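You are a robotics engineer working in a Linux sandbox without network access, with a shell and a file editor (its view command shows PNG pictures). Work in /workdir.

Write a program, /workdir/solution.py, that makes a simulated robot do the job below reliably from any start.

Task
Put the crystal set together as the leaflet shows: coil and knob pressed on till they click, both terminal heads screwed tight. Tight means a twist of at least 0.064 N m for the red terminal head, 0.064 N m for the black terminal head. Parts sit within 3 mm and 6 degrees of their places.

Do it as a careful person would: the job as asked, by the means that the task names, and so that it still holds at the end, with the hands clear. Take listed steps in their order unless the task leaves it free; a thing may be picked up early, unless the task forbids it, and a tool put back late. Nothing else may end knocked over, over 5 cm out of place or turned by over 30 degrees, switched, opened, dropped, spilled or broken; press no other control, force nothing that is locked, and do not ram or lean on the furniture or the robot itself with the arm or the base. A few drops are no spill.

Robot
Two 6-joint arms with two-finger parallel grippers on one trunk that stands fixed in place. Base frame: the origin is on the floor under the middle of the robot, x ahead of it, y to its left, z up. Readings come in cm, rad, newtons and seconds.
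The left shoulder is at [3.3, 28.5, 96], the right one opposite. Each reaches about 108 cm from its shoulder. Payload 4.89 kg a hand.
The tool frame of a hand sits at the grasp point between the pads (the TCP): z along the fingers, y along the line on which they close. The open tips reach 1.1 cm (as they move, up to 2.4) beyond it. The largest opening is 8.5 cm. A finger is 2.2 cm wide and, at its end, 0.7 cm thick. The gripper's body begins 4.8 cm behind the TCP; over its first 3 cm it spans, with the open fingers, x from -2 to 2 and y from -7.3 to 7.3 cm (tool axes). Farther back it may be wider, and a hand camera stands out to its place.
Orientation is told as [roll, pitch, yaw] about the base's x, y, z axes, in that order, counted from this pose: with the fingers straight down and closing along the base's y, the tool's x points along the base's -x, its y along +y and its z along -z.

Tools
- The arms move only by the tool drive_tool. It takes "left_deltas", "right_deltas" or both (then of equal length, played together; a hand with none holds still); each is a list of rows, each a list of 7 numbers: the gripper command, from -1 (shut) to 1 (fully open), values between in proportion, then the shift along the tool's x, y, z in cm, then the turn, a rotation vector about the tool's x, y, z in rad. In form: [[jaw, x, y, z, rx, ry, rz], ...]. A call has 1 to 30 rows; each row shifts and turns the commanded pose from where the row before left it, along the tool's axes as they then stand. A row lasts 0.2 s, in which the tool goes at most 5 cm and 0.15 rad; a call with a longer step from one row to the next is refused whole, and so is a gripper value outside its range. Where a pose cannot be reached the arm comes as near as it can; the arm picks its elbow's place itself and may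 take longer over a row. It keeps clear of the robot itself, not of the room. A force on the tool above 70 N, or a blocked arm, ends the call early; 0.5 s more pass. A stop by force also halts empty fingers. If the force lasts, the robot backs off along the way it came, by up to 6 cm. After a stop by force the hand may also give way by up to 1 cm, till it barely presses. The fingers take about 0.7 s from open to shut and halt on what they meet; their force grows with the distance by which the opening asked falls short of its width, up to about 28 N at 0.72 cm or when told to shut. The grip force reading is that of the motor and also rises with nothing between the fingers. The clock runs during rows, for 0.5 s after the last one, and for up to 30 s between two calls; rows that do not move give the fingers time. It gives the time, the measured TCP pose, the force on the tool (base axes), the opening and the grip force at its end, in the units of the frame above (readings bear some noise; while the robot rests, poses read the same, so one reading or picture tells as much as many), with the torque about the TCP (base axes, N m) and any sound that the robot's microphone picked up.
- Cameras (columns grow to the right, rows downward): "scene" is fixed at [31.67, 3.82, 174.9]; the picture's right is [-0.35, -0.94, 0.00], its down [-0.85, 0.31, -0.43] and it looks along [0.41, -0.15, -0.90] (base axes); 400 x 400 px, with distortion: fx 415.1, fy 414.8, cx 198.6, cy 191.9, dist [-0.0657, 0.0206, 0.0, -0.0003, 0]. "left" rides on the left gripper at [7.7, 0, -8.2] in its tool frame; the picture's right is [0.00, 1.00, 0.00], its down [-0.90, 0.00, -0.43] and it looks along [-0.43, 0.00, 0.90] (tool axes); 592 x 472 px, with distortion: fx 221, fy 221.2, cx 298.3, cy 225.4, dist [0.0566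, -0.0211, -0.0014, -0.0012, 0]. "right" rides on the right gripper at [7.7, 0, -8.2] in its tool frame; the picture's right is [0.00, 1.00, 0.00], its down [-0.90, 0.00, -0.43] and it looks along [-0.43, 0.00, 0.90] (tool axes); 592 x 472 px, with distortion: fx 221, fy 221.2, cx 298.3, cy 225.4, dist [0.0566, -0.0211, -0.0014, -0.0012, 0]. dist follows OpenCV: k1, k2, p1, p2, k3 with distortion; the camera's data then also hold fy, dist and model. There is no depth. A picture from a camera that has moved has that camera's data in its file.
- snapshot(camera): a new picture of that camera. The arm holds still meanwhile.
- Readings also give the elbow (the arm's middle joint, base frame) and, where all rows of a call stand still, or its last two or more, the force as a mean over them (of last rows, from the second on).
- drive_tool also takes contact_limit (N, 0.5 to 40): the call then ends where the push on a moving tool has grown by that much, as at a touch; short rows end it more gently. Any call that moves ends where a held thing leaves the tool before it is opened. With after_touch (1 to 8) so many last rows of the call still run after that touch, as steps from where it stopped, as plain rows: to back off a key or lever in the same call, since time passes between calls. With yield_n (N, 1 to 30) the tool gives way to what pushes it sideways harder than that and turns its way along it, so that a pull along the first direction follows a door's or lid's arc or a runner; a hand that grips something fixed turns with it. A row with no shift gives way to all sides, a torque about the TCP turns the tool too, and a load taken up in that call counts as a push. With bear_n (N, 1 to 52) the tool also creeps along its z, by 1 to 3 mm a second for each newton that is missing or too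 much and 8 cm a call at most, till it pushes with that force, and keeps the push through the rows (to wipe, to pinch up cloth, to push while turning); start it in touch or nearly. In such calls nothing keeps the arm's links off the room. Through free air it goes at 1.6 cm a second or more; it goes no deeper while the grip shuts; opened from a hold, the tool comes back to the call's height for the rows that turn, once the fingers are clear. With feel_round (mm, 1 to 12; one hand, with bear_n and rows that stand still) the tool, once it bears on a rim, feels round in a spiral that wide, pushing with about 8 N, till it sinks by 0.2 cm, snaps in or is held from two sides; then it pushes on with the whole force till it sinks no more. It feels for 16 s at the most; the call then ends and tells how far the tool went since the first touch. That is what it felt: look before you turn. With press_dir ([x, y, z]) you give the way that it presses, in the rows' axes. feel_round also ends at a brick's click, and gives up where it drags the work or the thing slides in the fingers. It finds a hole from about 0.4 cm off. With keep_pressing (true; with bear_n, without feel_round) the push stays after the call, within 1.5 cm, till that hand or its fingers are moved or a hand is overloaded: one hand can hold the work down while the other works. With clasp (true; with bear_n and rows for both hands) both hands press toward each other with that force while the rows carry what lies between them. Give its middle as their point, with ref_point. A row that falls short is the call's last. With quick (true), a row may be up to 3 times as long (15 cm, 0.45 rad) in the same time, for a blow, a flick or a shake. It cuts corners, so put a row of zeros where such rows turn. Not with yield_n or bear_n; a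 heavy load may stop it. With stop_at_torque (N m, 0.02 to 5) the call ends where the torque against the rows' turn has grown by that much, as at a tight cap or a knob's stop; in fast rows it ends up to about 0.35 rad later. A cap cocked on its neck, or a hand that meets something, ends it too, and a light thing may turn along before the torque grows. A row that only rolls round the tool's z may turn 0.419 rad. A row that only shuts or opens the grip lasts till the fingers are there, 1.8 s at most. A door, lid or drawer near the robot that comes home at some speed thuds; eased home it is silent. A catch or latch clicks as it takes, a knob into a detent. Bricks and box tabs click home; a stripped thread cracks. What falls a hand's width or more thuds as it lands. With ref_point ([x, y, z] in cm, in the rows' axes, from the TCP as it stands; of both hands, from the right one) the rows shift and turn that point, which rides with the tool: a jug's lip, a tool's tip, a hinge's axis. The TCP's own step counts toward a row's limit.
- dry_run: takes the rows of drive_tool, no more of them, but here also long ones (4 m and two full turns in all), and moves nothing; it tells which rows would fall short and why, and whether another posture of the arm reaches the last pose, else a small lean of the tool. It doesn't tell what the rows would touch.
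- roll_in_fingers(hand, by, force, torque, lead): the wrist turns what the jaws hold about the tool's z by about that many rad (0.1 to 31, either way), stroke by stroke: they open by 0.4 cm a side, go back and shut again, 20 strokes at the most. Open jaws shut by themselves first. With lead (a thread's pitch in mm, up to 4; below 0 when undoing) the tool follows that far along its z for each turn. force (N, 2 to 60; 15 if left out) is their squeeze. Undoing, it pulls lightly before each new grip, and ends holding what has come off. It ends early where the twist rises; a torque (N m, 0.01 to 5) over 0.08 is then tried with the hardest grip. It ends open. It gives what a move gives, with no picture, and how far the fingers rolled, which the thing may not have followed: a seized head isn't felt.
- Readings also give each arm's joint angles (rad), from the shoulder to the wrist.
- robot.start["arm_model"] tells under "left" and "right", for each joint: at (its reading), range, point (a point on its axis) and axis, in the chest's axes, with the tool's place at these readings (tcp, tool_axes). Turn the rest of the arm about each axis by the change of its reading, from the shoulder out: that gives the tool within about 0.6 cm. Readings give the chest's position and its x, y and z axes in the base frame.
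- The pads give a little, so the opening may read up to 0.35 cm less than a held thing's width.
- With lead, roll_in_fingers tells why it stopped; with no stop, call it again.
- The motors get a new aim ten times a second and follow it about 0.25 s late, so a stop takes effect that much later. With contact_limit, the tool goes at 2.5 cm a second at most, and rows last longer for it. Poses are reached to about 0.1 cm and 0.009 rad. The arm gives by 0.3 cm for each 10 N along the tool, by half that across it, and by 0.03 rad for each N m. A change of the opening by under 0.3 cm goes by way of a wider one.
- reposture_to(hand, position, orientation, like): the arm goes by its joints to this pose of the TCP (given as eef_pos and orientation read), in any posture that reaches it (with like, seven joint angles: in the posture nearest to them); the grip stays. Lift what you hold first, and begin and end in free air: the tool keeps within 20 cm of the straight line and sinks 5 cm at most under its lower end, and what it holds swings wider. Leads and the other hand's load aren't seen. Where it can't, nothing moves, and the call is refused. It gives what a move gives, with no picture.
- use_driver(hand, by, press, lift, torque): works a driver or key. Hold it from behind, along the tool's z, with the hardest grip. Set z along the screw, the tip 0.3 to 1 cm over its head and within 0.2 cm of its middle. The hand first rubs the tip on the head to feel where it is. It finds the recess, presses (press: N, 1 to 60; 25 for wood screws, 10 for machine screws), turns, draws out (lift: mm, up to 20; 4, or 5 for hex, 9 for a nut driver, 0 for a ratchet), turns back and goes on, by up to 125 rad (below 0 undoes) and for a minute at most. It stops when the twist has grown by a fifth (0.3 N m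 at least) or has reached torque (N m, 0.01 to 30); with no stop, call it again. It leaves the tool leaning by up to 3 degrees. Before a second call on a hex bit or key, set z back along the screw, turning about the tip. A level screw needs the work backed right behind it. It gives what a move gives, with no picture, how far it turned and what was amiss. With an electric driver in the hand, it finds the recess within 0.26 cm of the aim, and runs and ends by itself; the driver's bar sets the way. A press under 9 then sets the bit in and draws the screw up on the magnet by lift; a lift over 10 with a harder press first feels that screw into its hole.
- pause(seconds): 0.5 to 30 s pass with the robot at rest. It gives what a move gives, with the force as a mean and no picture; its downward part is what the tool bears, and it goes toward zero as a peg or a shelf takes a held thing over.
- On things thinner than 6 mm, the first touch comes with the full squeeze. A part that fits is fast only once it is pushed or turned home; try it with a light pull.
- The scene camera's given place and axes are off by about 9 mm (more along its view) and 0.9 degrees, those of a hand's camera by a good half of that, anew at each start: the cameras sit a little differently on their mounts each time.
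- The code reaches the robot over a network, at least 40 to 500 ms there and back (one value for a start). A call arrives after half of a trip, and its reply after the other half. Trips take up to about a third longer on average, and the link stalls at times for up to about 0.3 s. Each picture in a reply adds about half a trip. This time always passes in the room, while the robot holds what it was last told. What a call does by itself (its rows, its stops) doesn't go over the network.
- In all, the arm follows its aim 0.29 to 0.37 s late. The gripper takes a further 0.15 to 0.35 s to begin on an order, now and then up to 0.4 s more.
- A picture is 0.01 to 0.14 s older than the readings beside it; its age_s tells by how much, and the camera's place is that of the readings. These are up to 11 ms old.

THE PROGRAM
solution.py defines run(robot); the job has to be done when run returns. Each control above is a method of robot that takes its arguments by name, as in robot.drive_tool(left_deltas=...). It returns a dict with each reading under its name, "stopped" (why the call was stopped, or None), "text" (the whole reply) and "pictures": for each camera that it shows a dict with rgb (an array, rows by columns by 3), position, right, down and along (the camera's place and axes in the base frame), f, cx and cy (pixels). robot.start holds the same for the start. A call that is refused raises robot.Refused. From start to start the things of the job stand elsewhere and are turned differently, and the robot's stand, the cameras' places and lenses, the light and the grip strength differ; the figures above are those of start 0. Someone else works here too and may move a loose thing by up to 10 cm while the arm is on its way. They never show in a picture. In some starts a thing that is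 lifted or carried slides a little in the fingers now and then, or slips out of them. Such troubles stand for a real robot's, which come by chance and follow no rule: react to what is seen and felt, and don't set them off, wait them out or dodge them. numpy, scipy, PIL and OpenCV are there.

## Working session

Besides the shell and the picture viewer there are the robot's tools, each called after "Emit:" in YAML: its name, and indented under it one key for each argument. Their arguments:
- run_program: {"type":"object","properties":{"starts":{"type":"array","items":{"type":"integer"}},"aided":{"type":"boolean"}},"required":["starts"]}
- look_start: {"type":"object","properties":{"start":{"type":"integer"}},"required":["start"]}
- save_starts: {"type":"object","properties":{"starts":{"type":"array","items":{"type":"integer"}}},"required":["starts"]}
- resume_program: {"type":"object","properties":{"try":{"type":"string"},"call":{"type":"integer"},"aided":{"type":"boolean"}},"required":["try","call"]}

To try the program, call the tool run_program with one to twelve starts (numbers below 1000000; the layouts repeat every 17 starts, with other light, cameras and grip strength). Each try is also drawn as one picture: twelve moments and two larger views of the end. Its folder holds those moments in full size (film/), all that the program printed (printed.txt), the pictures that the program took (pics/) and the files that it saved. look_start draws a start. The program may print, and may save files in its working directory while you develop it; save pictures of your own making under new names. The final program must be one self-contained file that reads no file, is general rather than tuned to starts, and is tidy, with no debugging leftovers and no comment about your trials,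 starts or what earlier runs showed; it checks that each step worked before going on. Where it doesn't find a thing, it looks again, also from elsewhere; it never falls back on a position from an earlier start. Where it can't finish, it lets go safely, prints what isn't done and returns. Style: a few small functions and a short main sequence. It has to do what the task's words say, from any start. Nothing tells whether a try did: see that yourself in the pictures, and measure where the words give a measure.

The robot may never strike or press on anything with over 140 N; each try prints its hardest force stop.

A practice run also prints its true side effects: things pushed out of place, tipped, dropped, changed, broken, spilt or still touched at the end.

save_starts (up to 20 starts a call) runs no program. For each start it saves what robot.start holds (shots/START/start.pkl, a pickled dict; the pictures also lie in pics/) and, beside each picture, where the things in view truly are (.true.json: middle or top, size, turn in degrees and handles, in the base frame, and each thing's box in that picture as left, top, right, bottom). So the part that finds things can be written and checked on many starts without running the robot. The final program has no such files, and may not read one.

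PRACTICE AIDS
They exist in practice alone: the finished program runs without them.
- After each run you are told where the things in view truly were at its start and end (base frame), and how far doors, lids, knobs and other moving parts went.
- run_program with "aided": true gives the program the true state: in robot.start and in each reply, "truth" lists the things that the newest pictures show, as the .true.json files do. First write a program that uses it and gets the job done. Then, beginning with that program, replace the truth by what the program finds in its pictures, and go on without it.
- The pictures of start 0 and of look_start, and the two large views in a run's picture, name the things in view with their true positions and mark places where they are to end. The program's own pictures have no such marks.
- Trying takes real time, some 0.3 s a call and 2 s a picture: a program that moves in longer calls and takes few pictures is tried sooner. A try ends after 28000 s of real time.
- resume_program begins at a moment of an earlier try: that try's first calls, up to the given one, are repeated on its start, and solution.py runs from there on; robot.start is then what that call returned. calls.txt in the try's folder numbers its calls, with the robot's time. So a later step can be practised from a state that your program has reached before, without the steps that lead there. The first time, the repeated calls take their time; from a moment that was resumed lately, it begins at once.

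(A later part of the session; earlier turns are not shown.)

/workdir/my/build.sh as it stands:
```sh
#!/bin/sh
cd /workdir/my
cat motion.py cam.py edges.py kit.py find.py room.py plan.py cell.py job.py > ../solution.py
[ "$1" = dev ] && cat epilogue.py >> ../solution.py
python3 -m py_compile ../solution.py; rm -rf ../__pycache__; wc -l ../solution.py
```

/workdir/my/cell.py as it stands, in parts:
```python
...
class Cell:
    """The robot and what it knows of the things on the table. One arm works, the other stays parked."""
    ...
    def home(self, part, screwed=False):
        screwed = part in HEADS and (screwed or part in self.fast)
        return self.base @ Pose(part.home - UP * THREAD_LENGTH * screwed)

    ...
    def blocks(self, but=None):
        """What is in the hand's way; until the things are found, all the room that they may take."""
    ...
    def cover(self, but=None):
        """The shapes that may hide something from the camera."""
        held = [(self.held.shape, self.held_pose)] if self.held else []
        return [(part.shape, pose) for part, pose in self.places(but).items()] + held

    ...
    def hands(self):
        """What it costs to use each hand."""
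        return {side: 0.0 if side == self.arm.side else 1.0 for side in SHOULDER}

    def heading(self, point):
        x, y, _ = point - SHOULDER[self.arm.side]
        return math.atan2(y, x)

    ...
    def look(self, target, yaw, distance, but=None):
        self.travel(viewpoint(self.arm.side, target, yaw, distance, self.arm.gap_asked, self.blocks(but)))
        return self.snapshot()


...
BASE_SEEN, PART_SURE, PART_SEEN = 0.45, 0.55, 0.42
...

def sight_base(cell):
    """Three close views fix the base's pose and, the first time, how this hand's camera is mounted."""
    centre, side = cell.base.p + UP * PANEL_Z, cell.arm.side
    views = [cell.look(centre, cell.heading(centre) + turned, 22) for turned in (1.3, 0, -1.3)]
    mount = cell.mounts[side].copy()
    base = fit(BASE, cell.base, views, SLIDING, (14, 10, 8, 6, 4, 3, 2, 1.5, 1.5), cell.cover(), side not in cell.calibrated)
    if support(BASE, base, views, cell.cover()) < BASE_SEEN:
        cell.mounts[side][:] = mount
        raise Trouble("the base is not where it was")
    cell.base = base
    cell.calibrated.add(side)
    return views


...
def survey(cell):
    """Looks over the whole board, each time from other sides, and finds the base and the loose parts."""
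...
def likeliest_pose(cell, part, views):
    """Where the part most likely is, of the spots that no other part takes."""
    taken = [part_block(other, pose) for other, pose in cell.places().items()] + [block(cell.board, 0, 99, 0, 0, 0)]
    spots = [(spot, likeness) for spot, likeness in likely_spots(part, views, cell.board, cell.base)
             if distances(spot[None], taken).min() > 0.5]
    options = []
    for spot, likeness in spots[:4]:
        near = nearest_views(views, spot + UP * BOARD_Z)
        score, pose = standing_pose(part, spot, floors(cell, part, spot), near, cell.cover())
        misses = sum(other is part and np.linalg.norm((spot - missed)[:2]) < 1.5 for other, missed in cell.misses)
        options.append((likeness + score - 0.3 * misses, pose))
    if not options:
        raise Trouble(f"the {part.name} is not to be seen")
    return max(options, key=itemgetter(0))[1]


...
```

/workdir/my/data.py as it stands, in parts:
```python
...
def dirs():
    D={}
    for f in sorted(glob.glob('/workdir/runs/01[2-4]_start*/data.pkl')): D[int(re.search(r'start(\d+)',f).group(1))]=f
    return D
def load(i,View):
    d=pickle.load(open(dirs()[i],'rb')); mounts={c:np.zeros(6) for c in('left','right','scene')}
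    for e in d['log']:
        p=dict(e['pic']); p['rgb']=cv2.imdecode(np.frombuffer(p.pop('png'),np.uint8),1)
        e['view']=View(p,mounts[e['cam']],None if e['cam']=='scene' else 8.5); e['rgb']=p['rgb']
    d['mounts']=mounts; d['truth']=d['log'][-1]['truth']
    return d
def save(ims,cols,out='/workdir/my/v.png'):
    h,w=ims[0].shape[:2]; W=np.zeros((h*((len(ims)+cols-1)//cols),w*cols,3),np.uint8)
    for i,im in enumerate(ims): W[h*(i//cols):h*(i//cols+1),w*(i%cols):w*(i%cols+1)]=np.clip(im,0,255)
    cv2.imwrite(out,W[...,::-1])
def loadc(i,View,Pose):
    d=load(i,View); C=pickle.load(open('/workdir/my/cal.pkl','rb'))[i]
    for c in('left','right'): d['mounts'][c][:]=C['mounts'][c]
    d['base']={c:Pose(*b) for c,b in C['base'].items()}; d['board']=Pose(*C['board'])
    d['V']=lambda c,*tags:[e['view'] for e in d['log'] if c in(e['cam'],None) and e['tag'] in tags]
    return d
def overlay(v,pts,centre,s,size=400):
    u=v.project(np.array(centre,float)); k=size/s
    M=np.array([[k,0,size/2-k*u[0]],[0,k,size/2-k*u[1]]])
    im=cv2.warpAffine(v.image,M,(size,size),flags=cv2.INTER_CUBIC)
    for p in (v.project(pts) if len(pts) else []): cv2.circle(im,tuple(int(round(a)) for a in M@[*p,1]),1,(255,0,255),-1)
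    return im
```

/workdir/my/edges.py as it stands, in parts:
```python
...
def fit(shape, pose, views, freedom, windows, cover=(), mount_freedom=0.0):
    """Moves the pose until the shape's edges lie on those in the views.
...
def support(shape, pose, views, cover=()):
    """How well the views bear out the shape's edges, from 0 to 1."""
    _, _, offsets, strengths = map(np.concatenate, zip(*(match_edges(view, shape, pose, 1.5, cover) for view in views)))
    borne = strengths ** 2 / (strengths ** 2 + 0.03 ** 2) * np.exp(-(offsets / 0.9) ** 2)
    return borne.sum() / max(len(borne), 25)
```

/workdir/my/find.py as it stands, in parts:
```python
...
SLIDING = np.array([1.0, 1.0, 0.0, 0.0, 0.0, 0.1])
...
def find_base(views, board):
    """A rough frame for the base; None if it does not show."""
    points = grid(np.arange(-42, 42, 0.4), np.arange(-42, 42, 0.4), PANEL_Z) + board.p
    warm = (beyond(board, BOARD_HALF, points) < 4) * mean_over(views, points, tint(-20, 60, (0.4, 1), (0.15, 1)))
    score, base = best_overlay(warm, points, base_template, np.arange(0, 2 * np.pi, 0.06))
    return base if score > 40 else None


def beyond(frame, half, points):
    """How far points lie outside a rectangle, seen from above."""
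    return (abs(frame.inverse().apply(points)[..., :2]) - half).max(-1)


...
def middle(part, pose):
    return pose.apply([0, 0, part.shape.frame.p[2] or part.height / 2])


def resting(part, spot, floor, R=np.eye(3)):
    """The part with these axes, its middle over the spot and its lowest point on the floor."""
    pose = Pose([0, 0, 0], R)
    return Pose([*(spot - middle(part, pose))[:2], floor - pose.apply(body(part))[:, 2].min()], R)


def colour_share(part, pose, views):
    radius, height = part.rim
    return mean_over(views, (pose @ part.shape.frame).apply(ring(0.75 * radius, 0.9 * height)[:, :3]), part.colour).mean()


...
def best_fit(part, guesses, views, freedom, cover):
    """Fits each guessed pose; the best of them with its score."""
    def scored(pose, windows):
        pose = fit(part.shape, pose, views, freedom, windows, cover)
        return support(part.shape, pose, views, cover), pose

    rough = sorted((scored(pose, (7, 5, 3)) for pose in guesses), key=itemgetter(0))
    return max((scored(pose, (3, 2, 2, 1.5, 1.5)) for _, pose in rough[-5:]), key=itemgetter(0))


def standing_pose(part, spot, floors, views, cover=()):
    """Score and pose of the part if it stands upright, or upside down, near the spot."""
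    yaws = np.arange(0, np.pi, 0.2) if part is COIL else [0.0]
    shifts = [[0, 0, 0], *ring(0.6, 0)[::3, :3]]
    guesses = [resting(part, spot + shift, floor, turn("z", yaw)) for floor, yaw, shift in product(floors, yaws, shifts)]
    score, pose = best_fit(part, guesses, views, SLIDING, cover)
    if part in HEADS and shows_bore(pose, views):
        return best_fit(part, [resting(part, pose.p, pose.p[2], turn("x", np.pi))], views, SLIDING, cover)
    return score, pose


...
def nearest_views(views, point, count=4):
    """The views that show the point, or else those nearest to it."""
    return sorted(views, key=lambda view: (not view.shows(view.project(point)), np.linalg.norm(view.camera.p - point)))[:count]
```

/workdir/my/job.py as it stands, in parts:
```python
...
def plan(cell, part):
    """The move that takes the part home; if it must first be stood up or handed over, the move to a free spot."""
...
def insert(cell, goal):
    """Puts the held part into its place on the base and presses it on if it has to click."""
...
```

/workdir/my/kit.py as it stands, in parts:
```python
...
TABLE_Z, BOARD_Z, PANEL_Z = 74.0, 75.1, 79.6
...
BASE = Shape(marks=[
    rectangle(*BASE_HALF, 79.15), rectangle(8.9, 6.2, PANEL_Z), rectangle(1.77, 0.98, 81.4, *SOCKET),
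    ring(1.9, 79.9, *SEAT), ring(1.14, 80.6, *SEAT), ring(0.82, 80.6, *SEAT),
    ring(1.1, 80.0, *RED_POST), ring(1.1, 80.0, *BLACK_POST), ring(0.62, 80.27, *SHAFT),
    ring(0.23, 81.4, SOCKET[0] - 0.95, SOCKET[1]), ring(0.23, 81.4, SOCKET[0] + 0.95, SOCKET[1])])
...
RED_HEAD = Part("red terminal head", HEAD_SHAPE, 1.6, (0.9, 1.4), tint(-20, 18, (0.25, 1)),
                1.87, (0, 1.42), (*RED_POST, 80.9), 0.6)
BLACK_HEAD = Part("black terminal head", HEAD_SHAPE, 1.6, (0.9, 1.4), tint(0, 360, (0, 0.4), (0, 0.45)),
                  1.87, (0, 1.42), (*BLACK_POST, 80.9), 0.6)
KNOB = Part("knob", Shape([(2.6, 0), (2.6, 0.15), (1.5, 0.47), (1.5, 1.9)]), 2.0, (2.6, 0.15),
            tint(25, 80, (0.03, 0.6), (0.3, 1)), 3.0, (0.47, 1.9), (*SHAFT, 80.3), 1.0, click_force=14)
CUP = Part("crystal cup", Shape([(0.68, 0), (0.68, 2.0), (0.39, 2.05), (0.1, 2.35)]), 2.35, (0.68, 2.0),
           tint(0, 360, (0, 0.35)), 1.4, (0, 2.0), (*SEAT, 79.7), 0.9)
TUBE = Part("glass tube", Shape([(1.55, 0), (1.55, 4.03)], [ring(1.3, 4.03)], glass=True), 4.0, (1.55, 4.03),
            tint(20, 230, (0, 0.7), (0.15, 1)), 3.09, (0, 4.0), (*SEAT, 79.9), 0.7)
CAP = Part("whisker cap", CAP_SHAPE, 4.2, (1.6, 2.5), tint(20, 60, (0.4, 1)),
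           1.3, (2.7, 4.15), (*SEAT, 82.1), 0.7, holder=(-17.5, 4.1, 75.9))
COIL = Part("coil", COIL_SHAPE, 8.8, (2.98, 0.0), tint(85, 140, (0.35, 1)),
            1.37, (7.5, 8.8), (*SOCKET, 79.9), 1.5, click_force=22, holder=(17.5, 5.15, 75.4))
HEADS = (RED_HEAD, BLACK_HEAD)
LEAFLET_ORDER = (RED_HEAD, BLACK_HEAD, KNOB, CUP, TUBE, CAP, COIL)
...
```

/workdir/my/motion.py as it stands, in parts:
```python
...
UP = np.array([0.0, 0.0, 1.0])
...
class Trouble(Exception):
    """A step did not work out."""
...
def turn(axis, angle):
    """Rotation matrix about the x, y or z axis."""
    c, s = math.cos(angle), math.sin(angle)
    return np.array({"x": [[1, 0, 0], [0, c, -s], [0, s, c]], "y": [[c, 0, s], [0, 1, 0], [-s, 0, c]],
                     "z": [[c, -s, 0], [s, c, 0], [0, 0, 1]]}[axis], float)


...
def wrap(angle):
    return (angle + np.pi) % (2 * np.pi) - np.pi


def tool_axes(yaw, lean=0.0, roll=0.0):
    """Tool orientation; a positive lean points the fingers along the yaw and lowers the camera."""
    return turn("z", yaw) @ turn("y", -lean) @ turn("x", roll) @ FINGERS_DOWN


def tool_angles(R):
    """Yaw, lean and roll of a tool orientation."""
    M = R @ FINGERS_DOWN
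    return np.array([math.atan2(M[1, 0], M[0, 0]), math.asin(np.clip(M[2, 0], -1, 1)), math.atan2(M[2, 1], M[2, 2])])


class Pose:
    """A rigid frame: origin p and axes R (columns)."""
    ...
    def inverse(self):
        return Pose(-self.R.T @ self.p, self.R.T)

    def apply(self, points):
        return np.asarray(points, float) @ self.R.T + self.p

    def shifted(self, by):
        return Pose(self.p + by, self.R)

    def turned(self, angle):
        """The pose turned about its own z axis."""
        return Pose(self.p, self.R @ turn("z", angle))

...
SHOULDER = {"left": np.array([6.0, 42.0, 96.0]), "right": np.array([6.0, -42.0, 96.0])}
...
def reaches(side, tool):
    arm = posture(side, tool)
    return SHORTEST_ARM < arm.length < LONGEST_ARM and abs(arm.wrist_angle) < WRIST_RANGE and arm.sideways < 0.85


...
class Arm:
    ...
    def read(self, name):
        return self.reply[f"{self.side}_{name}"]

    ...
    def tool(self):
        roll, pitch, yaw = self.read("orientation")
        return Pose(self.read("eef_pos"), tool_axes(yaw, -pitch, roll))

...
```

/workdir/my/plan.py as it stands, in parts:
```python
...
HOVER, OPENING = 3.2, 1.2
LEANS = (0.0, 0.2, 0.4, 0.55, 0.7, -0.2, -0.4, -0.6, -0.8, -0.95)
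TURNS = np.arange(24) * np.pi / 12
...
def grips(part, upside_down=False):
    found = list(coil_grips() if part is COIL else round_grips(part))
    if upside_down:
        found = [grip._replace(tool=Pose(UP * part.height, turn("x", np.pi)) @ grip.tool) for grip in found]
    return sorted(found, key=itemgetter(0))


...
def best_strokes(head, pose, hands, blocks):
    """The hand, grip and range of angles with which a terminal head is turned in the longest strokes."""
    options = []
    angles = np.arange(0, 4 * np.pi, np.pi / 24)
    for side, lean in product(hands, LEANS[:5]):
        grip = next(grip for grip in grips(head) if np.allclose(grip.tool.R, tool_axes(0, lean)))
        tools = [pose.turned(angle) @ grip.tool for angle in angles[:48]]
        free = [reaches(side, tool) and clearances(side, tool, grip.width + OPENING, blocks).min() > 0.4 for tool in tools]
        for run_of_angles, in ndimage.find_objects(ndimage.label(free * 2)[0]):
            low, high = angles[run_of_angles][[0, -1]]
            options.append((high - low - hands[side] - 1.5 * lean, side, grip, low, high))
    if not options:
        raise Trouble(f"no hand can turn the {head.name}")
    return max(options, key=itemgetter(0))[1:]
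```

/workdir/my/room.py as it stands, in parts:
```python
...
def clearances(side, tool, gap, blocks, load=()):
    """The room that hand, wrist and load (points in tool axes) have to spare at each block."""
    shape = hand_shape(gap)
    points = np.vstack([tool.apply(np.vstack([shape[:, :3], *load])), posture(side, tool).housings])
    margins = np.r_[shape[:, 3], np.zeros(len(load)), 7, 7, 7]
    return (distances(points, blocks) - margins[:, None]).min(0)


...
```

```bash
cd /workdir; cat > my/t_plan.py <<'E'
import sys,time; sys.path.insert(0,'my'); import data
for f in 'motion cam edges kit find room plan cell job'.split(): exec(open(f'my/{f}.py').read())
N={'red terminal head': RED_HEAD, 'black terminal head': BLACK_HEAD, 'cream skirted knob': KNOB, 'crystal cup': CUP,'glass tube': TUBE, 'whisker cap': CAP, 'green ring coil': COIL}
class R: start={f'{s}_{k}':v for s in SHOULDER for k,v in(('orientation',[0,0,0]),('eef_pos',[50,0,100]))}
for i in sorted(data.dirs()):
    d=data.loadc(i,View,Pose); c=Cell(R); c.board=d['board']; c.base=d['base']['right']
    for n,p in N.items():
        t=d['truth'][n]; c.loose[p]=Pose([*t['centre'][:2],t['foot_top_z'][0]],turn('z',math.radians(t['yaw'])))
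    out=[]; t0=time.time()
    for p in LEAFLET_ORDER:
        s=''
        for k in range(3):
            try: m=plan(c,p)
            except Trouble as e: s+='FAIL'; break
            c.arm=c.arms[m.side]; a=tool_angles(m.grip.tool.R)
            s+=f"{m.side[0]}{a[1]:.1f}{'R%.1f'%a[2] if m.grip.width>5 else ''}({m.cost:.1f})"
            c.loose[p]=m.goal
            if abs(m.goal.p[2]-p.home[2])<.01: break
            s+='>'
        if p in HEADS:
            try:
                side,g,lo,hi=best_strokes(p,Pose(c.home(p,True).p),c.hands,c.blocks(p)); c.arm=c.arms[side]; s+=f" S{side[0]}{tool_angles(g.tool.R)[1]:.1f}/{hi-lo:.1f}"
            except Trouble: s+=' NOSCREW'
        c.fitted.append(p); del c.loose[p]; out.append(s)
    print(i,i%17,' | '.join(out),f'{time.time()-t0:.0f}s',flush=True)
E
python3 my/t_plan.py
```

```text
34 0 r0.0(3.4) Sr0.0/5.6 | r0.2(5.0) Sl0.0/5.8 | r0.2(4.2) | r0.0(4.2) | r0.0(1.7) | r0.0(2.7) | r0.4(1.0) 4s
35 1 l0.4(5.5) Sl0.4/2.2 | l0.0(3.5) Sl0.0/4.6 | l0.2(3.2) | l0.2(4.6) | l0.2(1.7) | l0.2(3.0) | l-0.6(1.9) 4s
36 2 r0.0(4.1) Sr0.0/5.6 | r0.2(4.8) Sr0.0/5.6 | r0.0(2.8) | r0.0(4.1) | r0.2(1.6) | r0.0(2.7) | r0.2(0.5) 3s
37 3 r0.2(3.8) Sr0.0/5.6 | r0.0(3.6) Sr0.0/5.6 | r0.0(2.8) | r0.4(5.5) | r0.2(1.9) | r0.2(3.5) | r0.4R0.0(1.0) 4s
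38 4 r0.2(4.0) Sr0.2/2.7 | FAIL Sr0.4/2.5 | r0.2(3.2) | r0.0(4.4) | r0.0(1.5) | r0.0(2.6) | r0.2(0.4) 6s
39 5 l0.4(5.9) Sl0.6/1.8 | l0.6(6.4) Sl0.0/4.6 | l0.2(3.2) | l0.2(4.6) | l0.2(1.8) | l0.2(3.5) | r0.7R-0.2(3.1) 4s
40 6 l0.0(4.7) Sl0.0/5.6 | l0.0(3.5) Sl0.0/5.6 | l0.2(3.6) | l0.2(5.3) | l0.0(1.6) | l0.0(2.7) | l0.6(1.2) 5s
41 7 r0.2(3.8) Sr0.0/5.6 | l0.4(5.6) Sl0.6/2.0 | l0.2(3.2) | l0.0(4.4) | l0.0(1.7) | l0.0(2.7) | l-0.8(3.5) 3s
42 8 r0.0(3.5) Sr0.0/5.6 | r0.0(3.4) Sr0.0/5.8 | r0.0(2.9) | r0.2(4.7) | r0.0(1.5) | r0.0(2.7) | r0.2R0.0(1.0) 3s
43 9 r0.0(3.4) Sr0.0/5.8 | r0.4(5.0) Sl0.0/5.6 | l0.2(3.5) | l0.2(5.8) | l0.0(1.5) | l0.0(2.6) | r0.4(1.7) 3s
44 10 r0.0(3.4) Sr0.0/5.6 | r-0.2(3.8) Sr0.0/5.8 | r-0.4(4.5) | r0.0(4.1) | r-0.2(1.7) | r0.0(2.6) | r0.0(0.2) 3s
45 11 r0.2(3.8) Sl0.0/5.8 | l0.0(3.5) Sl0.0/5.8 | r0.4(5.4) | r0.2(4.2) | r0.2(1.6) | r0.2(3.0) | r0.4(0.6) 5s
46 12 r0.0(3.4) Sr0.0/5.6 | r0.2(4.1) Sr0.0/5.6 | r0.0(2.9) | r-0.2(5.0) | r0.2(1.7) | r0.0(2.7) | r0.2R0.0(0.6) 4s
47 13 r0.2(4.1) Sl0.0/5.8 | l-0.2(4.3) Sl0.4/2.4 | l0.2(3.2) | l0.0(4.1) | l0.0(1.5) | l0.0(2.7) | l0.4(0.7) 3s
48 14 r0.4(5.5) Sr0.7/1.3 | l0.2(5.1) Sl0.2/1.8 | r0.6(5.9) | r0.4(4.8) | r0.4(2.2) | r0.4(3.6) | r0.6R0.0(1.8) 4s
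49 15 r0.7(7.0) Sl0.0/5.6 | l0.0(3.4) Sl0.0/5.6 | l-0.2(4.0) | l0.2(4.3) | l0.2(1.8) | l0.2(3.0) | l0.4(0.6) 4s
50 16 r0.0(3.5) Sr0.0/5.6 | r0.4(4.5) Sr0.0/5.6 | r0.0(2.9) | r0.0(4.2) | r0.2(1.7) | r0.0(2.6) | r0.4(0.7) 3s
```

```bash
cd /workdir; cat > my/t2.py <<'E'
exec(open('my/t_plan.py').read().split('for i in sorted')[0])
def setup(i):
    d=data.loadc(i,View,Pose); c=Cell(R); c.board=d['board']; c.base=d['base']['right']
    for n,p in N.items():
        t=d['truth'][n]; c.loose[p]=Pose([*t['centre'][:2],t['foot_top_z'][0]],turn('z',math.radians(t['yaw'])))
    return d,c
if __name__=='__main__':
  d,c=setup(38)
  for p,q in c.loose.items(): print(p.name,q.p,c.board.inverse().apply(q.p).round(1))
  print(c.base.p,c.base.yaw,c.board.inverse().apply(c.base.p))
  B=c.blocks(BLACK_HEAD)
  for side in SHOULDER:
    for g in grips(BLACK_HEAD):
        r=[(clearances(side,c.loose[BLACK_HEAD].turned(t)@g.tool,3.07,B)) for t in TURNS if reaches(side,(c.loose[BLACK_HEAD].turned(t)@g.tool).shifted(UP*HOVER))]
        if r: b=max(r,key=np.min); print(side,tool_angles(g.tool.R).round(1),len(r),b.min().round(2),b.argmin())
  d,c=setup(48)
  for h in HEADS:
    pose=Pose(c.home(h,True).p); print(pose.p,c.board.inverse().apply(pose.p))
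    for side,lean in product(SHOULDER,LEANS[:5]):
        grip = next(grip for grip in grips(h) if np.allclose(grip.tool.R, tool_axes(0, lean)))
        s=''
        for a in np.arange(-np.pi,np.pi,np.pi/24):
            t=pose.turned(a)@grip.tool; cl=clearances(side,t,3.07,c.blocks(h))
            s+='.' if not reaches(side,t) else '#' if cl.min()>.4 else chr(97+cl.argmin())
        print(side[0],lean,s)
E
python3 my/t2.py
```

```text
red terminal head [ 66.6 -25.3  74. ] [  6.6 -19.2  74. ]
black terminal head [55.9 14.9 75.1] [-29.4   1.7  75.1]
knob [ 75.6 -24.1  75.1] [ 12.1 -11.9  75.1]
crystal cup [53.5  7.9 75.1] [-26.2  -4.9  75.1]
glass tube [58.  -9.8 75.1] [-10.5 -14.3  75.1]
whisker cap [64.7  9.5 75.9] [-19.4   4.1  75.9]
coil [ 90.2 -14.5  75.4] [15.6  5.2 75.4]
[82.59513368  0.11769665  0.        ] 2.0416850502038186 [-0.10697623 10.13019857  0.        ]
left [0. 0. 0.] 23 -0.94 8
left [0.  0.2 0. ] 22 -1.43 8
left [ 0.  -0.2  0. ] 23 -1.29 9
left [0.  0.4 0. ] 21 -1.32 8
left [ 0.  -0.4  0. ] 23 -1.32 8
left [0.  0.2 0. ] 22 -0.89 8
left [ 0.  -0.2  0. ] 23 -0.89 8
left [0.  0.6 0. ] 21 -1.2 8
left [0.  0.2 0. ] 22 -0.5 8
left [ 0.  -0.2  0. ] 23 -0.5 8
left [0. 0. 0.] 23 -0.94 8
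left [ 0.  -0.6  0. ] 23 -1.15 8
left [0.  0.7 0. ] 21 -1.04 8
left [ 0.  -0.8  0. ] 23 -1.4 8
left [0.  0.2 0. ] 22 -1.43 8
left [ 0.  -0.2  0. ] 23 -1.29 9
left [0.  0.4 0. ] 21 -0.81 8
left [ 0.  -0.4  0. ] 23 -0.81 8
left [ 0. -1.  0.] 23 -1.2 24
left [0.  0.4 0. ] 21 -1.32 8
left [ 0.  -0.4  0. ] 23 -1.32 8
left [0.  0.2 0. ] 22 -0.89 8
left [ 0.  -0.2  0. ] 23 -0.89 8
left [0.  0.6 0. ] 21 -0.73 8
left [0.  0.4 0. ] 21 -0.44 8
left [ 0.  -0.4  0. ] 23 -0.44 8
left [0.  0.6 0. ] 21 -1.2 8
left [0.  0.2 0. ] 22 -0.5 8
left [ 0.  -0.2  0. ] 23 -0.5 8
left [ 0.  -0.6  0. ] 23 -1.15 8
left [ 0.  -0.6  0. ] 23 -0.7 8
left [0.  0.7 0. ] 21 -1.04 8
left [ 0.  -0.8  0. ] 23 -1.22 24
left [0.  0.7 0. ] 21 -0.62 8
left [0.  0.4 0. ] 21 -0.81 8
left [ 0.  -0.4  0. ] 23 -0.81 8
left [ 0. -1.  0.] 23 -1.05 24
left [0.  0.6 0. ] 21 -0.39 8
left [ 0.  -0.8  0. ] 23 -1.02 8
left [ 0.  -0.6  0. ] 23 -0.37 8
right [0. 0. 0.] 22 -0.94 8
right [0.  0.2 0. ] 22 -1.43 8
right [ 0.  -0.2  0. ] 22 -1.29 9
right [0.  0.4 0. ] 22 -1.32 8
right [ 0.  -0.4  0. ] 22 -1.32 8
right [0.  0.2 0. ] 22 -0.89 8
right [ 0.  -0.2  0. ] 22 -0.89 8
right [0.  0.6 0. ] 22 -1.2 8
right [0.  0.2 0. ] 22 -0.5 8
right [ 0.  -0.2  0. ] 22 -0.5 8
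right [0. 0. 0.] 22 -0.94 8
right [ 0.  -0.6  0. ] 19 -1.15 8
right [0.  0.7 0. ] 19 -1.04 8
right [ 0.  -0.8  0. ] 15 -1.4 8
right [0.  0.2 0. ] 22 -1.43 8
right [ 0.  -0.2  0. ] 22 -1.29 9
right [0.  0.4 0. ] 22 -0.81 8
right [ 0.  -0.4  0. ] 22 -0.81 8
right [ 0. -1.  0.] 15 -1.2 24
right [0.  0.4 0. ] 22 -1.32 8
right [ 0.  -0.4  0. ] 22 -1.32 8
right [0.  0.2 0. ] 22 -0.89 8
right [ 0.  -0.2  0. ] 22 -0.89 8
right [0.  0.6 0. ] 22 -0.73 8
right [0.  0.4 0. ] 22 -0.44 8
right [ 0.  -0.4  0. ] 22 -0.44 8
right [0.  0.6 0. ] 22 -1.2 8
right [0.  0.2 0. ] 22 -0.5 8
right [ 0.  -0.2  0. ] 22 -0.5 8
right [ 0.  -0.6  0. ] 19 -1.15 8
right [ 0.  -0.6  0. ] 19 -0.7 8
right [0.  0.7 0. ] 19 -1.04 8
right [ 0.  -0.8  0. ] 15 -1.22 24
right [0.  0.7 0. ] 19 -0.62 8
right [0.  0.4 0. ] 22 -0.81 8
right [ 0.  -0.4  0. ] 22 -0.81 8
right [ 0. -1.  0.] 15 -1.05 24
right [0.  0.6 0. ] 22 -0.39 8
right [ 0.  -0.8  0. ] 15 -1.02 8
right [ 0.  -0.6  0. ] 19 -0.37 8
[94.82693486  1.9156918  80.4       ] [ 9.43959815  6.93856967 80.4       ]
l 0.0 ................................................
l 0.2 ................................................
l 0.4 ...............#############....................
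l 0.55 .............################...................
l 0.7 .............#################..................
r 0.0 ................................................
r 0.2 ................................................
r 0.4 .......................#######zzz...............
r 0.55 .....................#########zzzz#.............
r 0.7 ....................###########zzz##............
[94.64555103 15.51448218 80.4       ] [-0.565341   16.15058317 80.4       ]
l 0.0 ................................................
l 0.2 ............ggfff###############................
l 0.4 ............ggffff###############...............
l 0.55 ...........ghhfffffff############...............
l 0.7 ...........hhhffggffj############...............
r 0.0 ................................................
r 0.2 ................................................
r 0.4 ................................................
r 0.55 ................................................
r 0.7 ...........................#####................
```

```bash
cd /workdir; python3 - <<'E'
p='/workdir/my/plan.py'; s=open(p).read()
s=s.replace("options.append((high - low - hands[side] - 1.5 * lean, side, grip, low, high))","options.append(((high - low - 0.3) * (1 - 0.2 * hands[side] - 0.5 * lean), side, grip, low, high))")
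open(p,'w').write(s)
E
cat > my/t_survey.py <<'E'
exec(open('my/t_plan.py').read().split('for i in sorted')[0])
for i in [int(a) for a in sys.argv[1:]] or sorted(data.dirs()):
    d=data.load(i,View); c=Cell(R); c.mounts=d['mounts']; c.board=Pose(*d['board']); T=d['truth']
    Q=[e['view'] for e in d['log'] if e['cam']=='right' and e['tag'] in('survey','base')]
    c.look=lambda *a:Q.pop(0)
    t0=time.time(); survey(c)
    tb=T['teal job board']
    s=f"{i} {time.time()-t0:.0f}s board {(c.board.p[:2]-tb['centre'][:2]).round(1)} {wrap(2*(c.board.yaw-math.radians(tb['yaw'])))/2*57.3:.1f} base {(c.base.p[:2]-T['crystal set']['centre'][:2]).round(2)} "
    for n,p in N.items(): s+=f"{np.linalg.norm(middle(p,c.loose[p])[:2]-T[n]['centre'][:2]):.2f} "
    s+=f"coil yaw {wrap(2*(c.loose[COIL].yaw-math.radians(T['green ring coil']['yaw'])))/2*57.3:.0f} holder {c.board.inverse().apply(T['green ring coil']['centre'])[:2].round(1)}"
    print(s,flush=True)
E
(python3 my/t_survey.py 34 35 36 37 38 39 40 41 42 > /tmp/a.txt 2>&1 &  python3 my/t_survey.py 43 44 45 46 47 48 49 50 > /tmp/b.txt 2>&1; wait); cat /tmp/a.txt /tmp/b.txt
```

```text
34 77s board [-0.  -0.1] -0.6 base [0.1 0. ] 0.13 0.12 0.11 0.14 0.17 0.13 0.11 coil yaw -1 holder [17.4  5.1]
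35 54s board [-0.1 -0.2] -0.2 base [-0.04 -0.01] 0.04 0.08 0.04 0.07 0.09 0.11 0.10 coil yaw -0 holder [17.4  5.2]
36 49s board [-0.2 -0.2] 0.1 base [-0.04 -0.03] 0.11 0.09 0.10 0.04 0.11 0.03 0.09 coil yaw 0 holder [17.5  5.2]
37 50s board [-0.1 -0.1] -0.5 base [-0.03  0.  ] 0.12 0.25 0.16 0.13 0.18 0.12 0.08 coil yaw -1 holder [17.6  5.3]
38 52s board [-0.  -0.1] -0.2 base [0.   0.02] 0.07 0.09 0.07 0.16 0.16 0.12 1.28 coil yaw 1 holder [17.5  5.2]
39 55s board [-0.1 -0.1] -0.1 base [-0.02  0.  ] 0.05 0.13 0.11 0.11 0.03 0.08 0.04 coil yaw 0 holder [17.5  5.2]
40 44s board [-0.2  0. ] -0.1 base [-0.02  0.05] 0.03 0.08 0.10 0.12 0.09 0.01 0.06 coil yaw -0 holder [17.6  5.2]
41 44s board [-0.1  0.1] -0.0 base [-0.02  0.11] 0.16 0.18 0.13 0.10 0.09 0.09 0.09 coil yaw -0 holder [17.7  5. ]
42 61s board [-0.2 -0.1] -0.2 base [-0.1   0.02] 0.12 0.14 0.25 0.18 0.10 0.08 0.10 coil yaw -0 holder [17.6  5.3]
43 62s board [-0.1  0. ] 0.3 base [-0.02  0.06] 0.10 0.04 0.10 0.46 0.06 0.12 0.06 coil yaw 0 holder [17.6  5.2]
44 61s board [-0.1 -0. ] 0.3 base [ 0.   -0.02] 0.13 0.12 0.27 0.03 0.06 0.11 0.10 coil yaw -0 holder [17.5  5.2]
45 48s board [-0.1 -0.1] -0.3 base [ 0.03 -0.04] 0.02 0.03 0.14 0.07 0.06 0.06 0.06 coil yaw 0 holder [17.5  5.2]
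46 58s board [-0.1 -0.2] -0.1 base [-0.09 -0.05] 0.12 0.16 0.12 0.07 0.12 0.06 0.20 coil yaw 0 holder [17.4  5.4]
Traceback (most recent call last):
  File "/workdir/my/t_survey.py", line 6, in <module>
    t0=time.time(); survey(c)
                    ~~~~~~^^^
  File "<string>", line 151, in survey
  File "<string>", line 111, in sight_base
Trouble: the base is not where it was
```

```bash
cd /workdir; cat > my/t3.py <<'E'
exec(open('my/t_plan.py').read().split('for i in sorted')[0])
i=47
d=data.load(i,View); c=Cell(R); c.mounts=d['mounts']; c.board=Pose(*d['board']); T=d['truth']
print([(e['cam'],e['tag']) for e in d['log']])
Q=[e['view'] for e in d['log'] if e['cam']=='right' and e['tag'] in('survey','base')]
b=find_base(Q[:6],c.board); print(b.p,b.yaw*57.3,T['crystal set'], c.board.p,c.board.yaw*57.3,T['teal job board'])
b=fit(BASE,b,Q[6:],SLIDING,(14,10,8,6,4,3,2,1.5,1.5),(),1.0); print(b.p,b.yaw*57.3,support(BASE,b,Q[6:]),c.mounts['right'])
data.save([data.overlay(v,b.apply(BASE.sharp[:,:3]),b.p+UP*79.6,300) for v in Q[6:]],3)
E
python3 my/t3.py
```

```text
[('scene', 'scene'), ('right', 'survey'), ('right', 'survey'), ('right', 'survey'), ('right', 'survey'), ('right', 'survey'), ('right', 'survey'), ('right', 'base'), ('right', 'base'), ('right', 'base'), ('right', 'red terminal head'), ('right', 'red terminal head'), ('right', 'black terminal head'), ('right', 'black terminal head'), ('right', 'cream skirted knob'), ('right', 'cream skirted knob'), ('right', 'crystal cup'), ('right', 'crystal cup'), ('right', 'green ring coil'), ('right', 'green ring coil'), ('left', 'base'), ('left', 'base'), ('left', 'base'), ('left', 'glass tube'), ('left', 'glass tube'), ('left', 'whisker cap'), ('left', 'whisker cap')]
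[77.2 15.6  0. ] 89.388 {'name': 'crystal set', 'centre': [78.6, 16.1, 78.3], 'size': [19.0, 13.6, 6.4], 'yaw': 84.0, 'tilt': 0, 'foot_top_z': [75.1, 81.5]} [74.  8.  0.] -45.64475905069515 {'name': 'teal job board', 'centre': [74.2, 8.5, 75.8], 'size': [56.0, 33.0, 3.7], 'yaw': -45.0, 'tilt': 0, 'foot_top_z': [74.0, 77.7]}
[78.21632156 16.09480124  0.        ] 85.9749276014496 0.3938867749911764 [ 0.04704504  0.47231226 -0.96927889 -0.00371323  0.00107928 -0.0036737 ]
```

View /workdir/my/v.png

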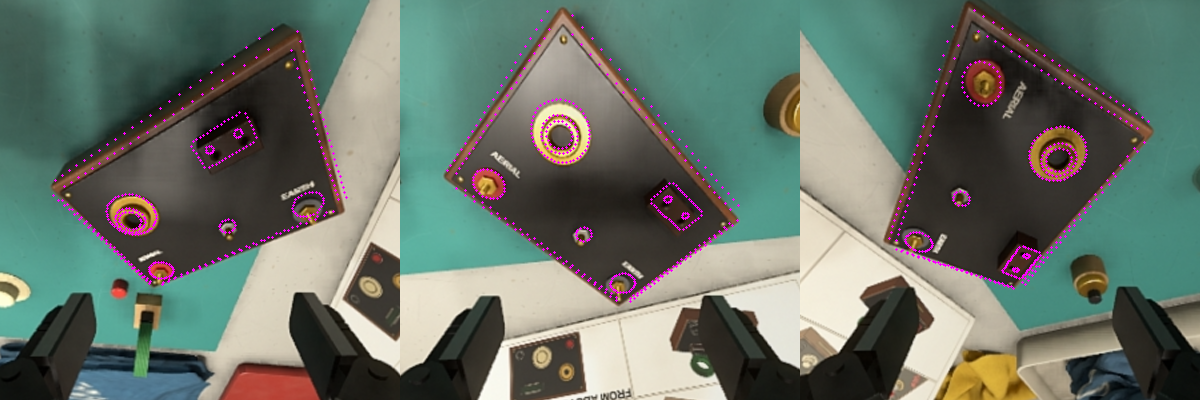

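```bash
cd /workdir; python3 - <<'E'
p='/workdir/my/find.py'; s=open(p).read()
s=s.replace('''def beyond(''','''def fit_base(rough, views, cover, mount_freedom):
    """The base's pose and the mount of the views' camera that agree best with them, and how well."""
    mount, options = views[0].mount.copy(), []
    for shift, turned in product(around(1.0), (0.0, -0.08, 0.08)):
        guess = rough.shifted(shift).turned(turned)
        base = fit(BASE, guess, views, SLIDING, (14, 10, 8, 6, 4, 3, 2, 1.5, 1.5), cover, mount_freedom)
        options.append((support(BASE, base, views, cover), base, views[0].mount.copy()))
        views[0].mount[:] = mount
    return max(options, key=itemgetter(0))


def around(distance):
    return distance * np.array([[0, 0, 0], [1, 0, 0], [0, 1, 0], [-1, 0, 0], [0, -1, 0]])


def beyond(''')
a=s.index("    yaws = np.arange(0, np.pi, 0.2)"); b=s.index("    score, pose = best_fit(part, guesses, views, SLIDING, cover)")
s=s[:a]+'''    yaws = np.arange(0, np.pi, 0.25) if part is COIL else [0.0]
    shifts = [[0, 0, 0], [0, 1.2, 0], [0, -1.2, 0]] if part is COIL else around(0.5)
    guesses = [resting(part, spot, floor, turn("z", yaw)) @ Pose(shift) for floor, yaw, shift in product(floors, yaws, shifts)]
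'''+s[b:]
s=s.replace('''    return max((scored(pose, (3, 2, 2, 1.5, 1.5)) for _, pose in rough[-5:]), key=itemgetter(0))''','''    return max((scored(pose, (3, 2, 2, 1.5, 1.5)) for _, pose in rough[-1 - len(rough) // 8:]), key=itemgetter(0))''')
open(p,'w').write(s)
p='/workdir/my/cell.py'; s=open(p).read()
a=s.index("    mount = cell.mounts[side].copy()"); b=s.index("    cell.calibrated.add(side)")
s=s[:a]+'''    score, base, mount = fit_base(cell.base, views, cell.cover(), float(side not in cell.calibrated))
    if score < BASE_SEEN:
        raise Trouble("the base is not where it was")
    cell.base, cell.mounts[side][:] = base, mount
'''+s[b:]
s=s.replace('''    for spot, likeness in spots[:4]:
''','''    for spot, likeness in [one for one in spots[:5] if one[1] > spots[0][1] - 0.45]:
''')
open(p,'w').write(s)
E
(python3 my/t_survey.py 47 48 49 50 34 35 36 37 > /tmp/a.txt 2>&1 &  python3 my/t_survey.py 38 39 40 41 42 43 44 45 46 > /tmp/b.txt 2>&1; wait); cat /tmp/a.txt /tmp/b.txt
```

```text
47 26s board [-0.  -0.2] 0.1 base [-0.07 -0.11] 0.03 0.05 0.08 0.10 0.06 0.13 0.07 coil yaw 0 holder [17.5  5.1]
48 23s board [-0.1 -0. ] 0.4 base [ 0.06 -0.04] 0.10 0.11 0.08 0.12 0.14 0.06 0.16 coil yaw 1 holder [17.5  5.1]
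49 23s board [-0. -0.] -0.1 base [0.01 0.12] 0.09 0.19 0.20 0.16 0.24 0.17 0.04 coil yaw -1 holder [17.5  5.1]
50 22s board [ 0.  -0.1] 0.6 base [ 0.05 -0.09] 0.14 0.11 0.15 0.18 0.05 0.02 0.06 coil yaw 1 holder [17.5  4.9]
34 27s board [ 0.  -0.1] -0.6 base [0.1 0. ] 0.17 0.14 0.10 0.17 0.23 0.28 0.14 coil yaw -1 holder [17.4  5.1]
35 23s board [-0.1 -0.2] -0.1 base [-0.04 -0.01] 0.03 0.09 0.03 0.09 0.08 0.10 0.29 coil yaw -9 holder [17.4  5.2]
36 26s board [-0.2 -0.2] 0.1 base [-0.04 -0.03] 0.12 0.09 0.10 0.04 0.11 0.03 0.09 coil yaw 0 holder [17.5  5.2]
37 23s board [-0.1 -0.1] -0.7 base [-0.03  0.  ] 0.19 0.38 0.19 0.14 0.29 0.19 0.16 coil yaw -1 holder [17.6  5.4]
38 23s board [ 0.  -0.1] -0.2 base [0.   0.02] 0.10 0.12 0.16 0.27 0.23 0.20 0.31 coil yaw 6 holder [17.5  5.2]
39 26s board [-0.1 -0.1] -0.1 base [-0.02  0.  ] 0.05 0.12 0.11 0.11 0.03 0.08 0.04 coil yaw 0 holder [17.5  5.2]
40 21s board [-0.2  0. ] -0.1 base [-0.02  0.05] 0.03 0.08 0.10 0.12 0.09 0.01 0.06 coil yaw -0 holder [17.6  5.2]
41 23s board [-0.1  0.1] -0.0 base [-0.02  0.11] 0.16 0.18 0.13 0.11 0.08 0.09 0.09 coil yaw -0 holder [17.7  5. ]
42 25s board [-0.2 -0. ] -0.3 base [-0.1   0.02] 0.13 0.17 0.32 0.23 0.17 0.15 0.17 coil yaw -1 holder [17.6  5.3]
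43 23s board [-0.1  0. ] 0.1 base [-0.02  0.06] 0.22 0.08 0.12 23.38 0.11 0.16 0.23 coil yaw 8 holder [17.6  5.2]
44 23s board [-0.1 -0.1] 0.3 base [-0.   -0.02] 0.11 0.12 0.32 0.04 0.09 0.05 0.06 coil yaw 0 holder [17.5  5.1]
45 27s board [-0.  -0.1] -0.3 base [ 0.03 -0.04] 0.03 0.04 0.10 0.10 0.04 0.08 0.03 coil yaw 0 holder [17.5  5.1]
46 34s board [-0.1 -0.2] -0.1 base [-0.08 -0.05] 0.14 0.14 0.12 0.07 0.11 0.03 0.36 coil yaw 5 holder [17.4  5.3]
```

```bash
cd /workdir; python3 - <<'E'
p='/workdir/my/find.py'; s=open(p).read()
a=s.index("def standing_pose"); b=s.index("    score, pose = best_fit(part, guesses, views, SLIDING, cover)")
s=s[:a]+'''def standing_pose(part, near, floors, views, cover):
    """Score and pose of the part if it stands upright, or upside down, near this frame."""
    yaws = np.arange(12) * np.pi / 12 if part is COIL else [0.0]
    shifts = [[0, 0, 0], [0, 1.2, 0], [0, -1.2, 0]] if part is COIL else [[0, 0, 0]]
    guesses = [resting(part, near.p, floor, near.turned(yaw).R) @ Pose(shift)
               for floor, yaw, shift in product(floors, yaws, shifts)]
'''+s[b:]
s=s.replace("rough[-1 - len(rough) // 8:]","rough[-5:]")
open(p,'w').write(s)
p='/workdir/my/cell.py'; s=open(p).read()
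s=s.replace('''    for spot, likeness in [one for one in spots[:5] if one[1] > spots[0][1] - 0.45]:
''','''    for spot, likeness in spots[:4]:
''')
s=s.replace("standing_pose(part, spot,","standing_pose(part, Pose(spot, cell.board.R),")
s=s.replace('''def sight_base(cell):''','''def sight_base(cell, far_views=()):''')
s=s.replace('''    views = [cell.look(centre, cell.heading(centre) + turned, 22) for turned in (1.3, 0, -1.3)]
''','''    views = [cell.look(centre, cell.heading(centre) + turned, far) for turned, far in ((1.4, 19), (0, 25), (-1.4, 19))]
''')
s=s.replace("fit_base(cell.base, views, cell.cover()","fit_base(cell.base, [*views, *far_views], cell.cover()")
s=s.replace('''    cell.base = base
    sight_base(cell)
''','''    cell.base = base
    sight_base(cell, nearest_views(views, base.p + UP * PANEL_Z, 2))
''')
open(p,'w').write(s)
E
(python3 my/t_survey.py 47 48 49 50 34 35 36 37 > /tmp/a.txt 2>&1 &  python3 my/t_survey.py 38 39 40 41 42 43 44 45 46 > /tmp/b.txt 2>&1; wait); cat /tmp/a.txt /tmp/b.txt; my/build.sh dev
```

```text
47 43s board [-0.1 -0.2] 0.0 base [-0.07 -0.11] 0.05 0.06 0.06 0.06 0.08 0.09 0.06 coil yaw 0 holder [17.5  5.2]
48 44s board [-0.1 -0.1] 0.3 base [ 0.06 -0.05] 0.09 0.11 0.07 0.11 0.14 0.08 0.17 coil yaw 1 holder [17.5  5.1]
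49 40s board [ 0. -0.] -0.1 base [0.01 0.11] 0.12 0.11 0.19 0.12 0.12 0.13 0.06 coil yaw -0 holder [17.4  5.1]
50 38s board [ 0.  -0.1] 0.5 base [ 0.05 -0.09] 0.13 0.18 0.15 0.13 0.11 0.03 0.10 coil yaw 0 holder [17.5  5. ]
34 50s board [-0.  -0.2] -0.4 base [0.1  0.01] 0.10 0.08 0.13 0.08 0.07 0.06 0.09 coil yaw -0 holder [17.4  5.1]
35 41s board [-0.  -0.2] -0.0 base [-0.04 -0.01] 0.03 0.10 0.04 0.13 0.07 0.08 0.06 coil yaw 0 holder [17.4  5.1]
36 29s board [-0.1 -0.2] 0.2 base [-0.04 -0.03] 0.12 0.04 0.07 0.01 0.07 0.06 0.05 coil yaw 0 holder [17.5  5.2]
37 38s board [-0.1 -0.1] -0.1 base [-0.04  0.02] 0.09 0.19 0.11 0.11 0.09 0.09 0.11 coil yaw -0 holder [17.6  5.2]
38 40s board [-0.  -0.1] 0.0 base [-0.    0.02] 0.06 0.01 0.07 0.08 0.01 0.09 0.19 coil yaw 8 holder [17.5  5.2]
39 40s board [-0.2  0. ] -0.1 base [-0.04  0.01] 0.04 0.12 0.11 0.10 0.03 0.07 0.04 coil yaw 0 holder [17.6  5.2]
40 39s board [-0.2  0. ] -0.1 base [-0.02  0.05] 0.02 0.06 0.09 0.10 0.08 0.01 0.06 coil yaw -0 holder [17.6  5.1]
41 39s board [-0.1  0.1] 0.1 base [-0.02  0.11] 0.19 0.16 0.11 0.10 0.02 0.07 0.13 coil yaw -0 holder [17.7  5. ]
42 43s board [-0.1 -0. ] 0.3 base [-0.1   0.02] 0.12 0.08 0.13 0.13 0.13 0.05 0.07 coil yaw 0 holder [17.6  5. ]
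43 42s board [-0.1 -0. ] 0.5 base [-0.02  0.07] 0.07 0.06 0.07 0.26 0.07 0.11 0.37 coil yaw 11 holder [17.5  5.2]
44 32s board [-0.1 -0.1] 0.2 base [-0.   -0.02] 0.09 0.11 0.36 0.03 0.08 0.02 0.05 coil yaw 1 holder [17.5  5.1]
45 34s board [-0.1 -0.1] -0.4 base [ 0.03 -0.04] 0.03 0.04 0.12 0.11 0.04 0.08 0.03 coil yaw 0 holder [17.5  5.2]
46 45s board [-0.  -0.2] -0.0 base [-0.08 -0.05] 0.39 0.13 0.10 0.06 0.12 0.05 0.40 coil yaw 7 holder [17.4  5.3]
1310 ../solution.py
```

```bash
cd /workdir; cat > my/t4.py <<'E'
exec(open('my/t_plan.py').read().split('for i in sorted')[0])
rng=np.random.default_rng(0)
for i in sorted(data.dirs()):
    d=data.loadc(i,View,Pose); T=d['truth']; t=T['green ring coil']; V=d['V'](None,'green ring coil')
    s=f'{i} '
    for k in range(3):
        near=Pose(np.array(t['centre'])+rng.normal(0,.3,3),turn('z',math.radians(t['yaw'])+rng.normal(0,.02)))
        sc,p=standing_pose(COIL,near,[75.4],V,())
        s+=f"| {sc:.2f} {(p.p-t['centre'])[:2].round(2)} {wrap(2*(p.yaw-math.radians(t['yaw'])))/2*57.3:.1f} {colour_share(COIL,p,V):.2f}"
    print(s,flush=True)
E
python3 my/t4.py
```

```text
34 | 0.81 [0.07 0.03] -0.5 1.00| 0.81 [0.07 0.03] -0.5 1.00| 0.81 [0.07 0.03] -0.5 1.00
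35 | 0.59 [0.1 0. ] -3.5 1.00| 0.79 [ 0.05 -0.02] -0.1 1.00| 0.79 [ 0.05 -0.02] -0.1 1.00
36 | 0.74 [ 0.04 -0.03] 0.1 1.00| 0.74 [ 0.04 -0.03] 0.0 1.00| 0.74 [ 0.04 -0.03] -0.1 1.00
37 | 0.75 [-0.1   0.13] -0.1 1.00| 0.75 [-0.1   0.13] -0.1 1.00| 0.75 [-0.1   0.13] -0.1 1.00
38 | 0.33 [-0.28 -0.28] -1.6 0.98| 0.76 [-0.02 -0.02] -0.1 1.00| 0.76 [-0.02 -0.02] -0.1 1.00
39 | 0.76 [0.02 0.02] 0.1 1.00| 0.76 [0.02 0.02] 0.1 1.00| 0.76 [0.02 0.02] -0.1 1.00
40 | 0.82 [-0.03  0.06] -0.1 1.00| 0.82 [-0.03  0.06] -0.1 1.00| 0.82 [-0.03  0.06] -0.1 1.00
41 | 0.79 [0.   0.13] -0.2 1.00| 0.79 [0.   0.13] -0.2 1.00| 0.79 [0.   0.13] -0.2 1.00
42 | 0.76 [-0.05  0.06] 0.0 1.00| 0.76 [-0.05  0.06] 0.1 1.00| 0.76 [-0.05  0.06] 0.1 1.00
43 | 0.33 [-0.28 -0.14] -8.0 1.00| 0.82 [-0.08  0.04] 0.4 1.00| 0.82 [-0.08  0.04] 0.4 1.00
44 | 0.73 [ 0.08 -0.03] 0.5 1.00| 0.73 [ 0.08 -0.03] 0.5 1.00| 0.73 [ 0.08 -0.03] 0.5 1.00
45 | 0.81 [ 0.04 -0.01] -0.0 1.00| 0.81 [ 0.04 -0.01] 0.0 1.00| 0.82 [ 0.04 -0.01] 0.0 1.00
46 | 0.71 [-0.09 -0.08] 0.1 1.00| 0.71 [-0.09 -0.08] -0.1 1.00| 0.71 [-0.08 -0.08] 0.0 1.00
47 | 0.82 [-0.05 -0.02] 0.1 1.00| 0.82 [-0.05 -0.02] 0.1 1.00| 0.82 [-0.05 -0.02] 0.1 1.00
48 | 0.66 [ 0.12 -0.06] 0.1 1.00| 0.66 [ 0.12 -0.06] 0.2 1.00| 0.66 [ 0.12 -0.06] 0.1 1.00
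49 | 0.77 [0.02 0.07] 0.1 0.99| 0.77 [0.02 0.07] 0.1 0.99| 0.77 [0.02 0.07] 0.1 0.99
50 | 0.78 [ 0.06 -0.09] -0.2 1.00| 0.78 [ 0.06 -0.09] -0.2 1.00| 0.78 [ 0.06 -0.09] -0.2 1.00
```

```bash
cd /workdir; python3 - <<'E'
p='/workdir/my/find.py'; s=open(p).read()
a=s.index('    """Fits each guessed pose'); b=s.index("def standing_pose")
s=s[:a]+'''    """Fits each guessed pose, then the best ones more finely, then poses next to the very best."""
    def ranked(poses, windows):
        fits = [fit(part.shape, pose, views, freedom, windows, cover) for pose in poses]
        return sorted(((support(part.shape, pose, views, cover), pose) for pose in fits), key=itemgetter(0), reverse=True)

    fine = (3, 2, 2, 1.5, 1.5)
    _, best = ranked([pose for _, pose in ranked(guesses, (7, 5, 3))[:4]], fine)[0]
    return ranked([best.shifted(shift) for shift in around(0.4)], (4, *fine))[0]


'''+s[b:]
open(p,'w').write(s)
E
python3 my/t4.py | cut -c1-110; my/build.sh dev
```

```text
34 | 0.81 [0.07 0.03] -0.5 1.00| 0.81 [0.07 0.03] -0.5 1.00| 0.81 [0.07 0.03] -0.5 1.00
35 | 0.79 [ 0.05 -0.02] -0.2 1.00| 0.79 [ 0.05 -0.02] -0.1 1.00| 0.79 [ 0.05 -0.02] -0.1 1.00
36 | 0.74 [ 0.04 -0.03] 0.0 1.00| 0.74 [ 0.04 -0.03] 0.0 1.00| 0.74 [ 0.04 -0.03] 0.0 1.00
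37 | 0.75 [-0.1   0.13] -0.1 1.00| 0.75 [-0.1   0.13] -0.1 1.00| 0.75 [-0.1   0.13] -0.1 1.00
38 | 0.76 [-0.02 -0.02] -0.1 1.00| 0.76 [-0.02 -0.02] -0.1 1.00| 0.76 [-0.02 -0.02] -0.1 1.00
39 | 0.76 [0.02 0.02] 0.1 1.00| 0.76 [0.02 0.02] 0.1 1.00| 0.76 [0.02 0.02] 0.1 1.00
40 | 0.82 [-0.03  0.06] -0.1 1.00| 0.82 [-0.03  0.06] -0.1 1.00| 0.82 [-0.03  0.06] -0.1 1.00
41 | 0.79 [0.   0.13] -0.2 1.00| 0.79 [0.   0.13] -0.3 1.00| 0.79 [0.   0.13] -0.2 1.00
42 | 0.76 [-0.05  0.06] 0.1 1.00| 0.76 [-0.05  0.06] 0.1 1.00| 0.76 [-0.05  0.06] 0.1 1.00
43 | 0.82 [-0.08  0.04] 0.3 1.00| 0.82 [-0.08  0.04] 0.4 1.00| 0.82 [-0.08  0.04] 0.4 1.00
44 | 0.73 [ 0.08 -0.03] 0.5 1.00| 0.73 [ 0.08 -0.03] 0.5 1.00| 0.73 [ 0.08 -0.03] 0.5 1.00
45 | 0.82 [ 0.04 -0.01] -0.0 1.00| 0.82 [ 0.04 -0.01] -0.0 1.00| 0.82 [ 0.04 -0.01] -0.0 1.00
46 | 0.71 [-0.09 -0.08] -0.1 1.00| 0.71 [-0.09 -0.08] -0.1 1.00| 0.71 [-0.09 -0.08] -0.1 1.00
47 | 0.82 [-0.05 -0.02] 0.1 1.00| 0.82 [-0.05 -0.02] 0.1 1.00| 0.82 [-0.05 -0.02] 0.1 1.00
48 | 0.66 [ 0.12 -0.06] 0.1 1.00| 0.66 [ 0.12 -0.06] 0.1 1.00| 0.66 [ 0.12 -0.06] 0.1 1.00
49 | 0.77 [0.02 0.07] 0.1 0.99| 0.77 [0.02 0.07] 0.1 0.99| 0.77 [0.02 0.07] 0.1 0.99
50 | 0.78 [ 0.06 -0.09] -0.2 1.00| 0.78 [ 0.06 -0.09] -0.2 1.00| 0.78 [ 0.06 -0.09] -0.2 1.00
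1311 ../solution.py
```

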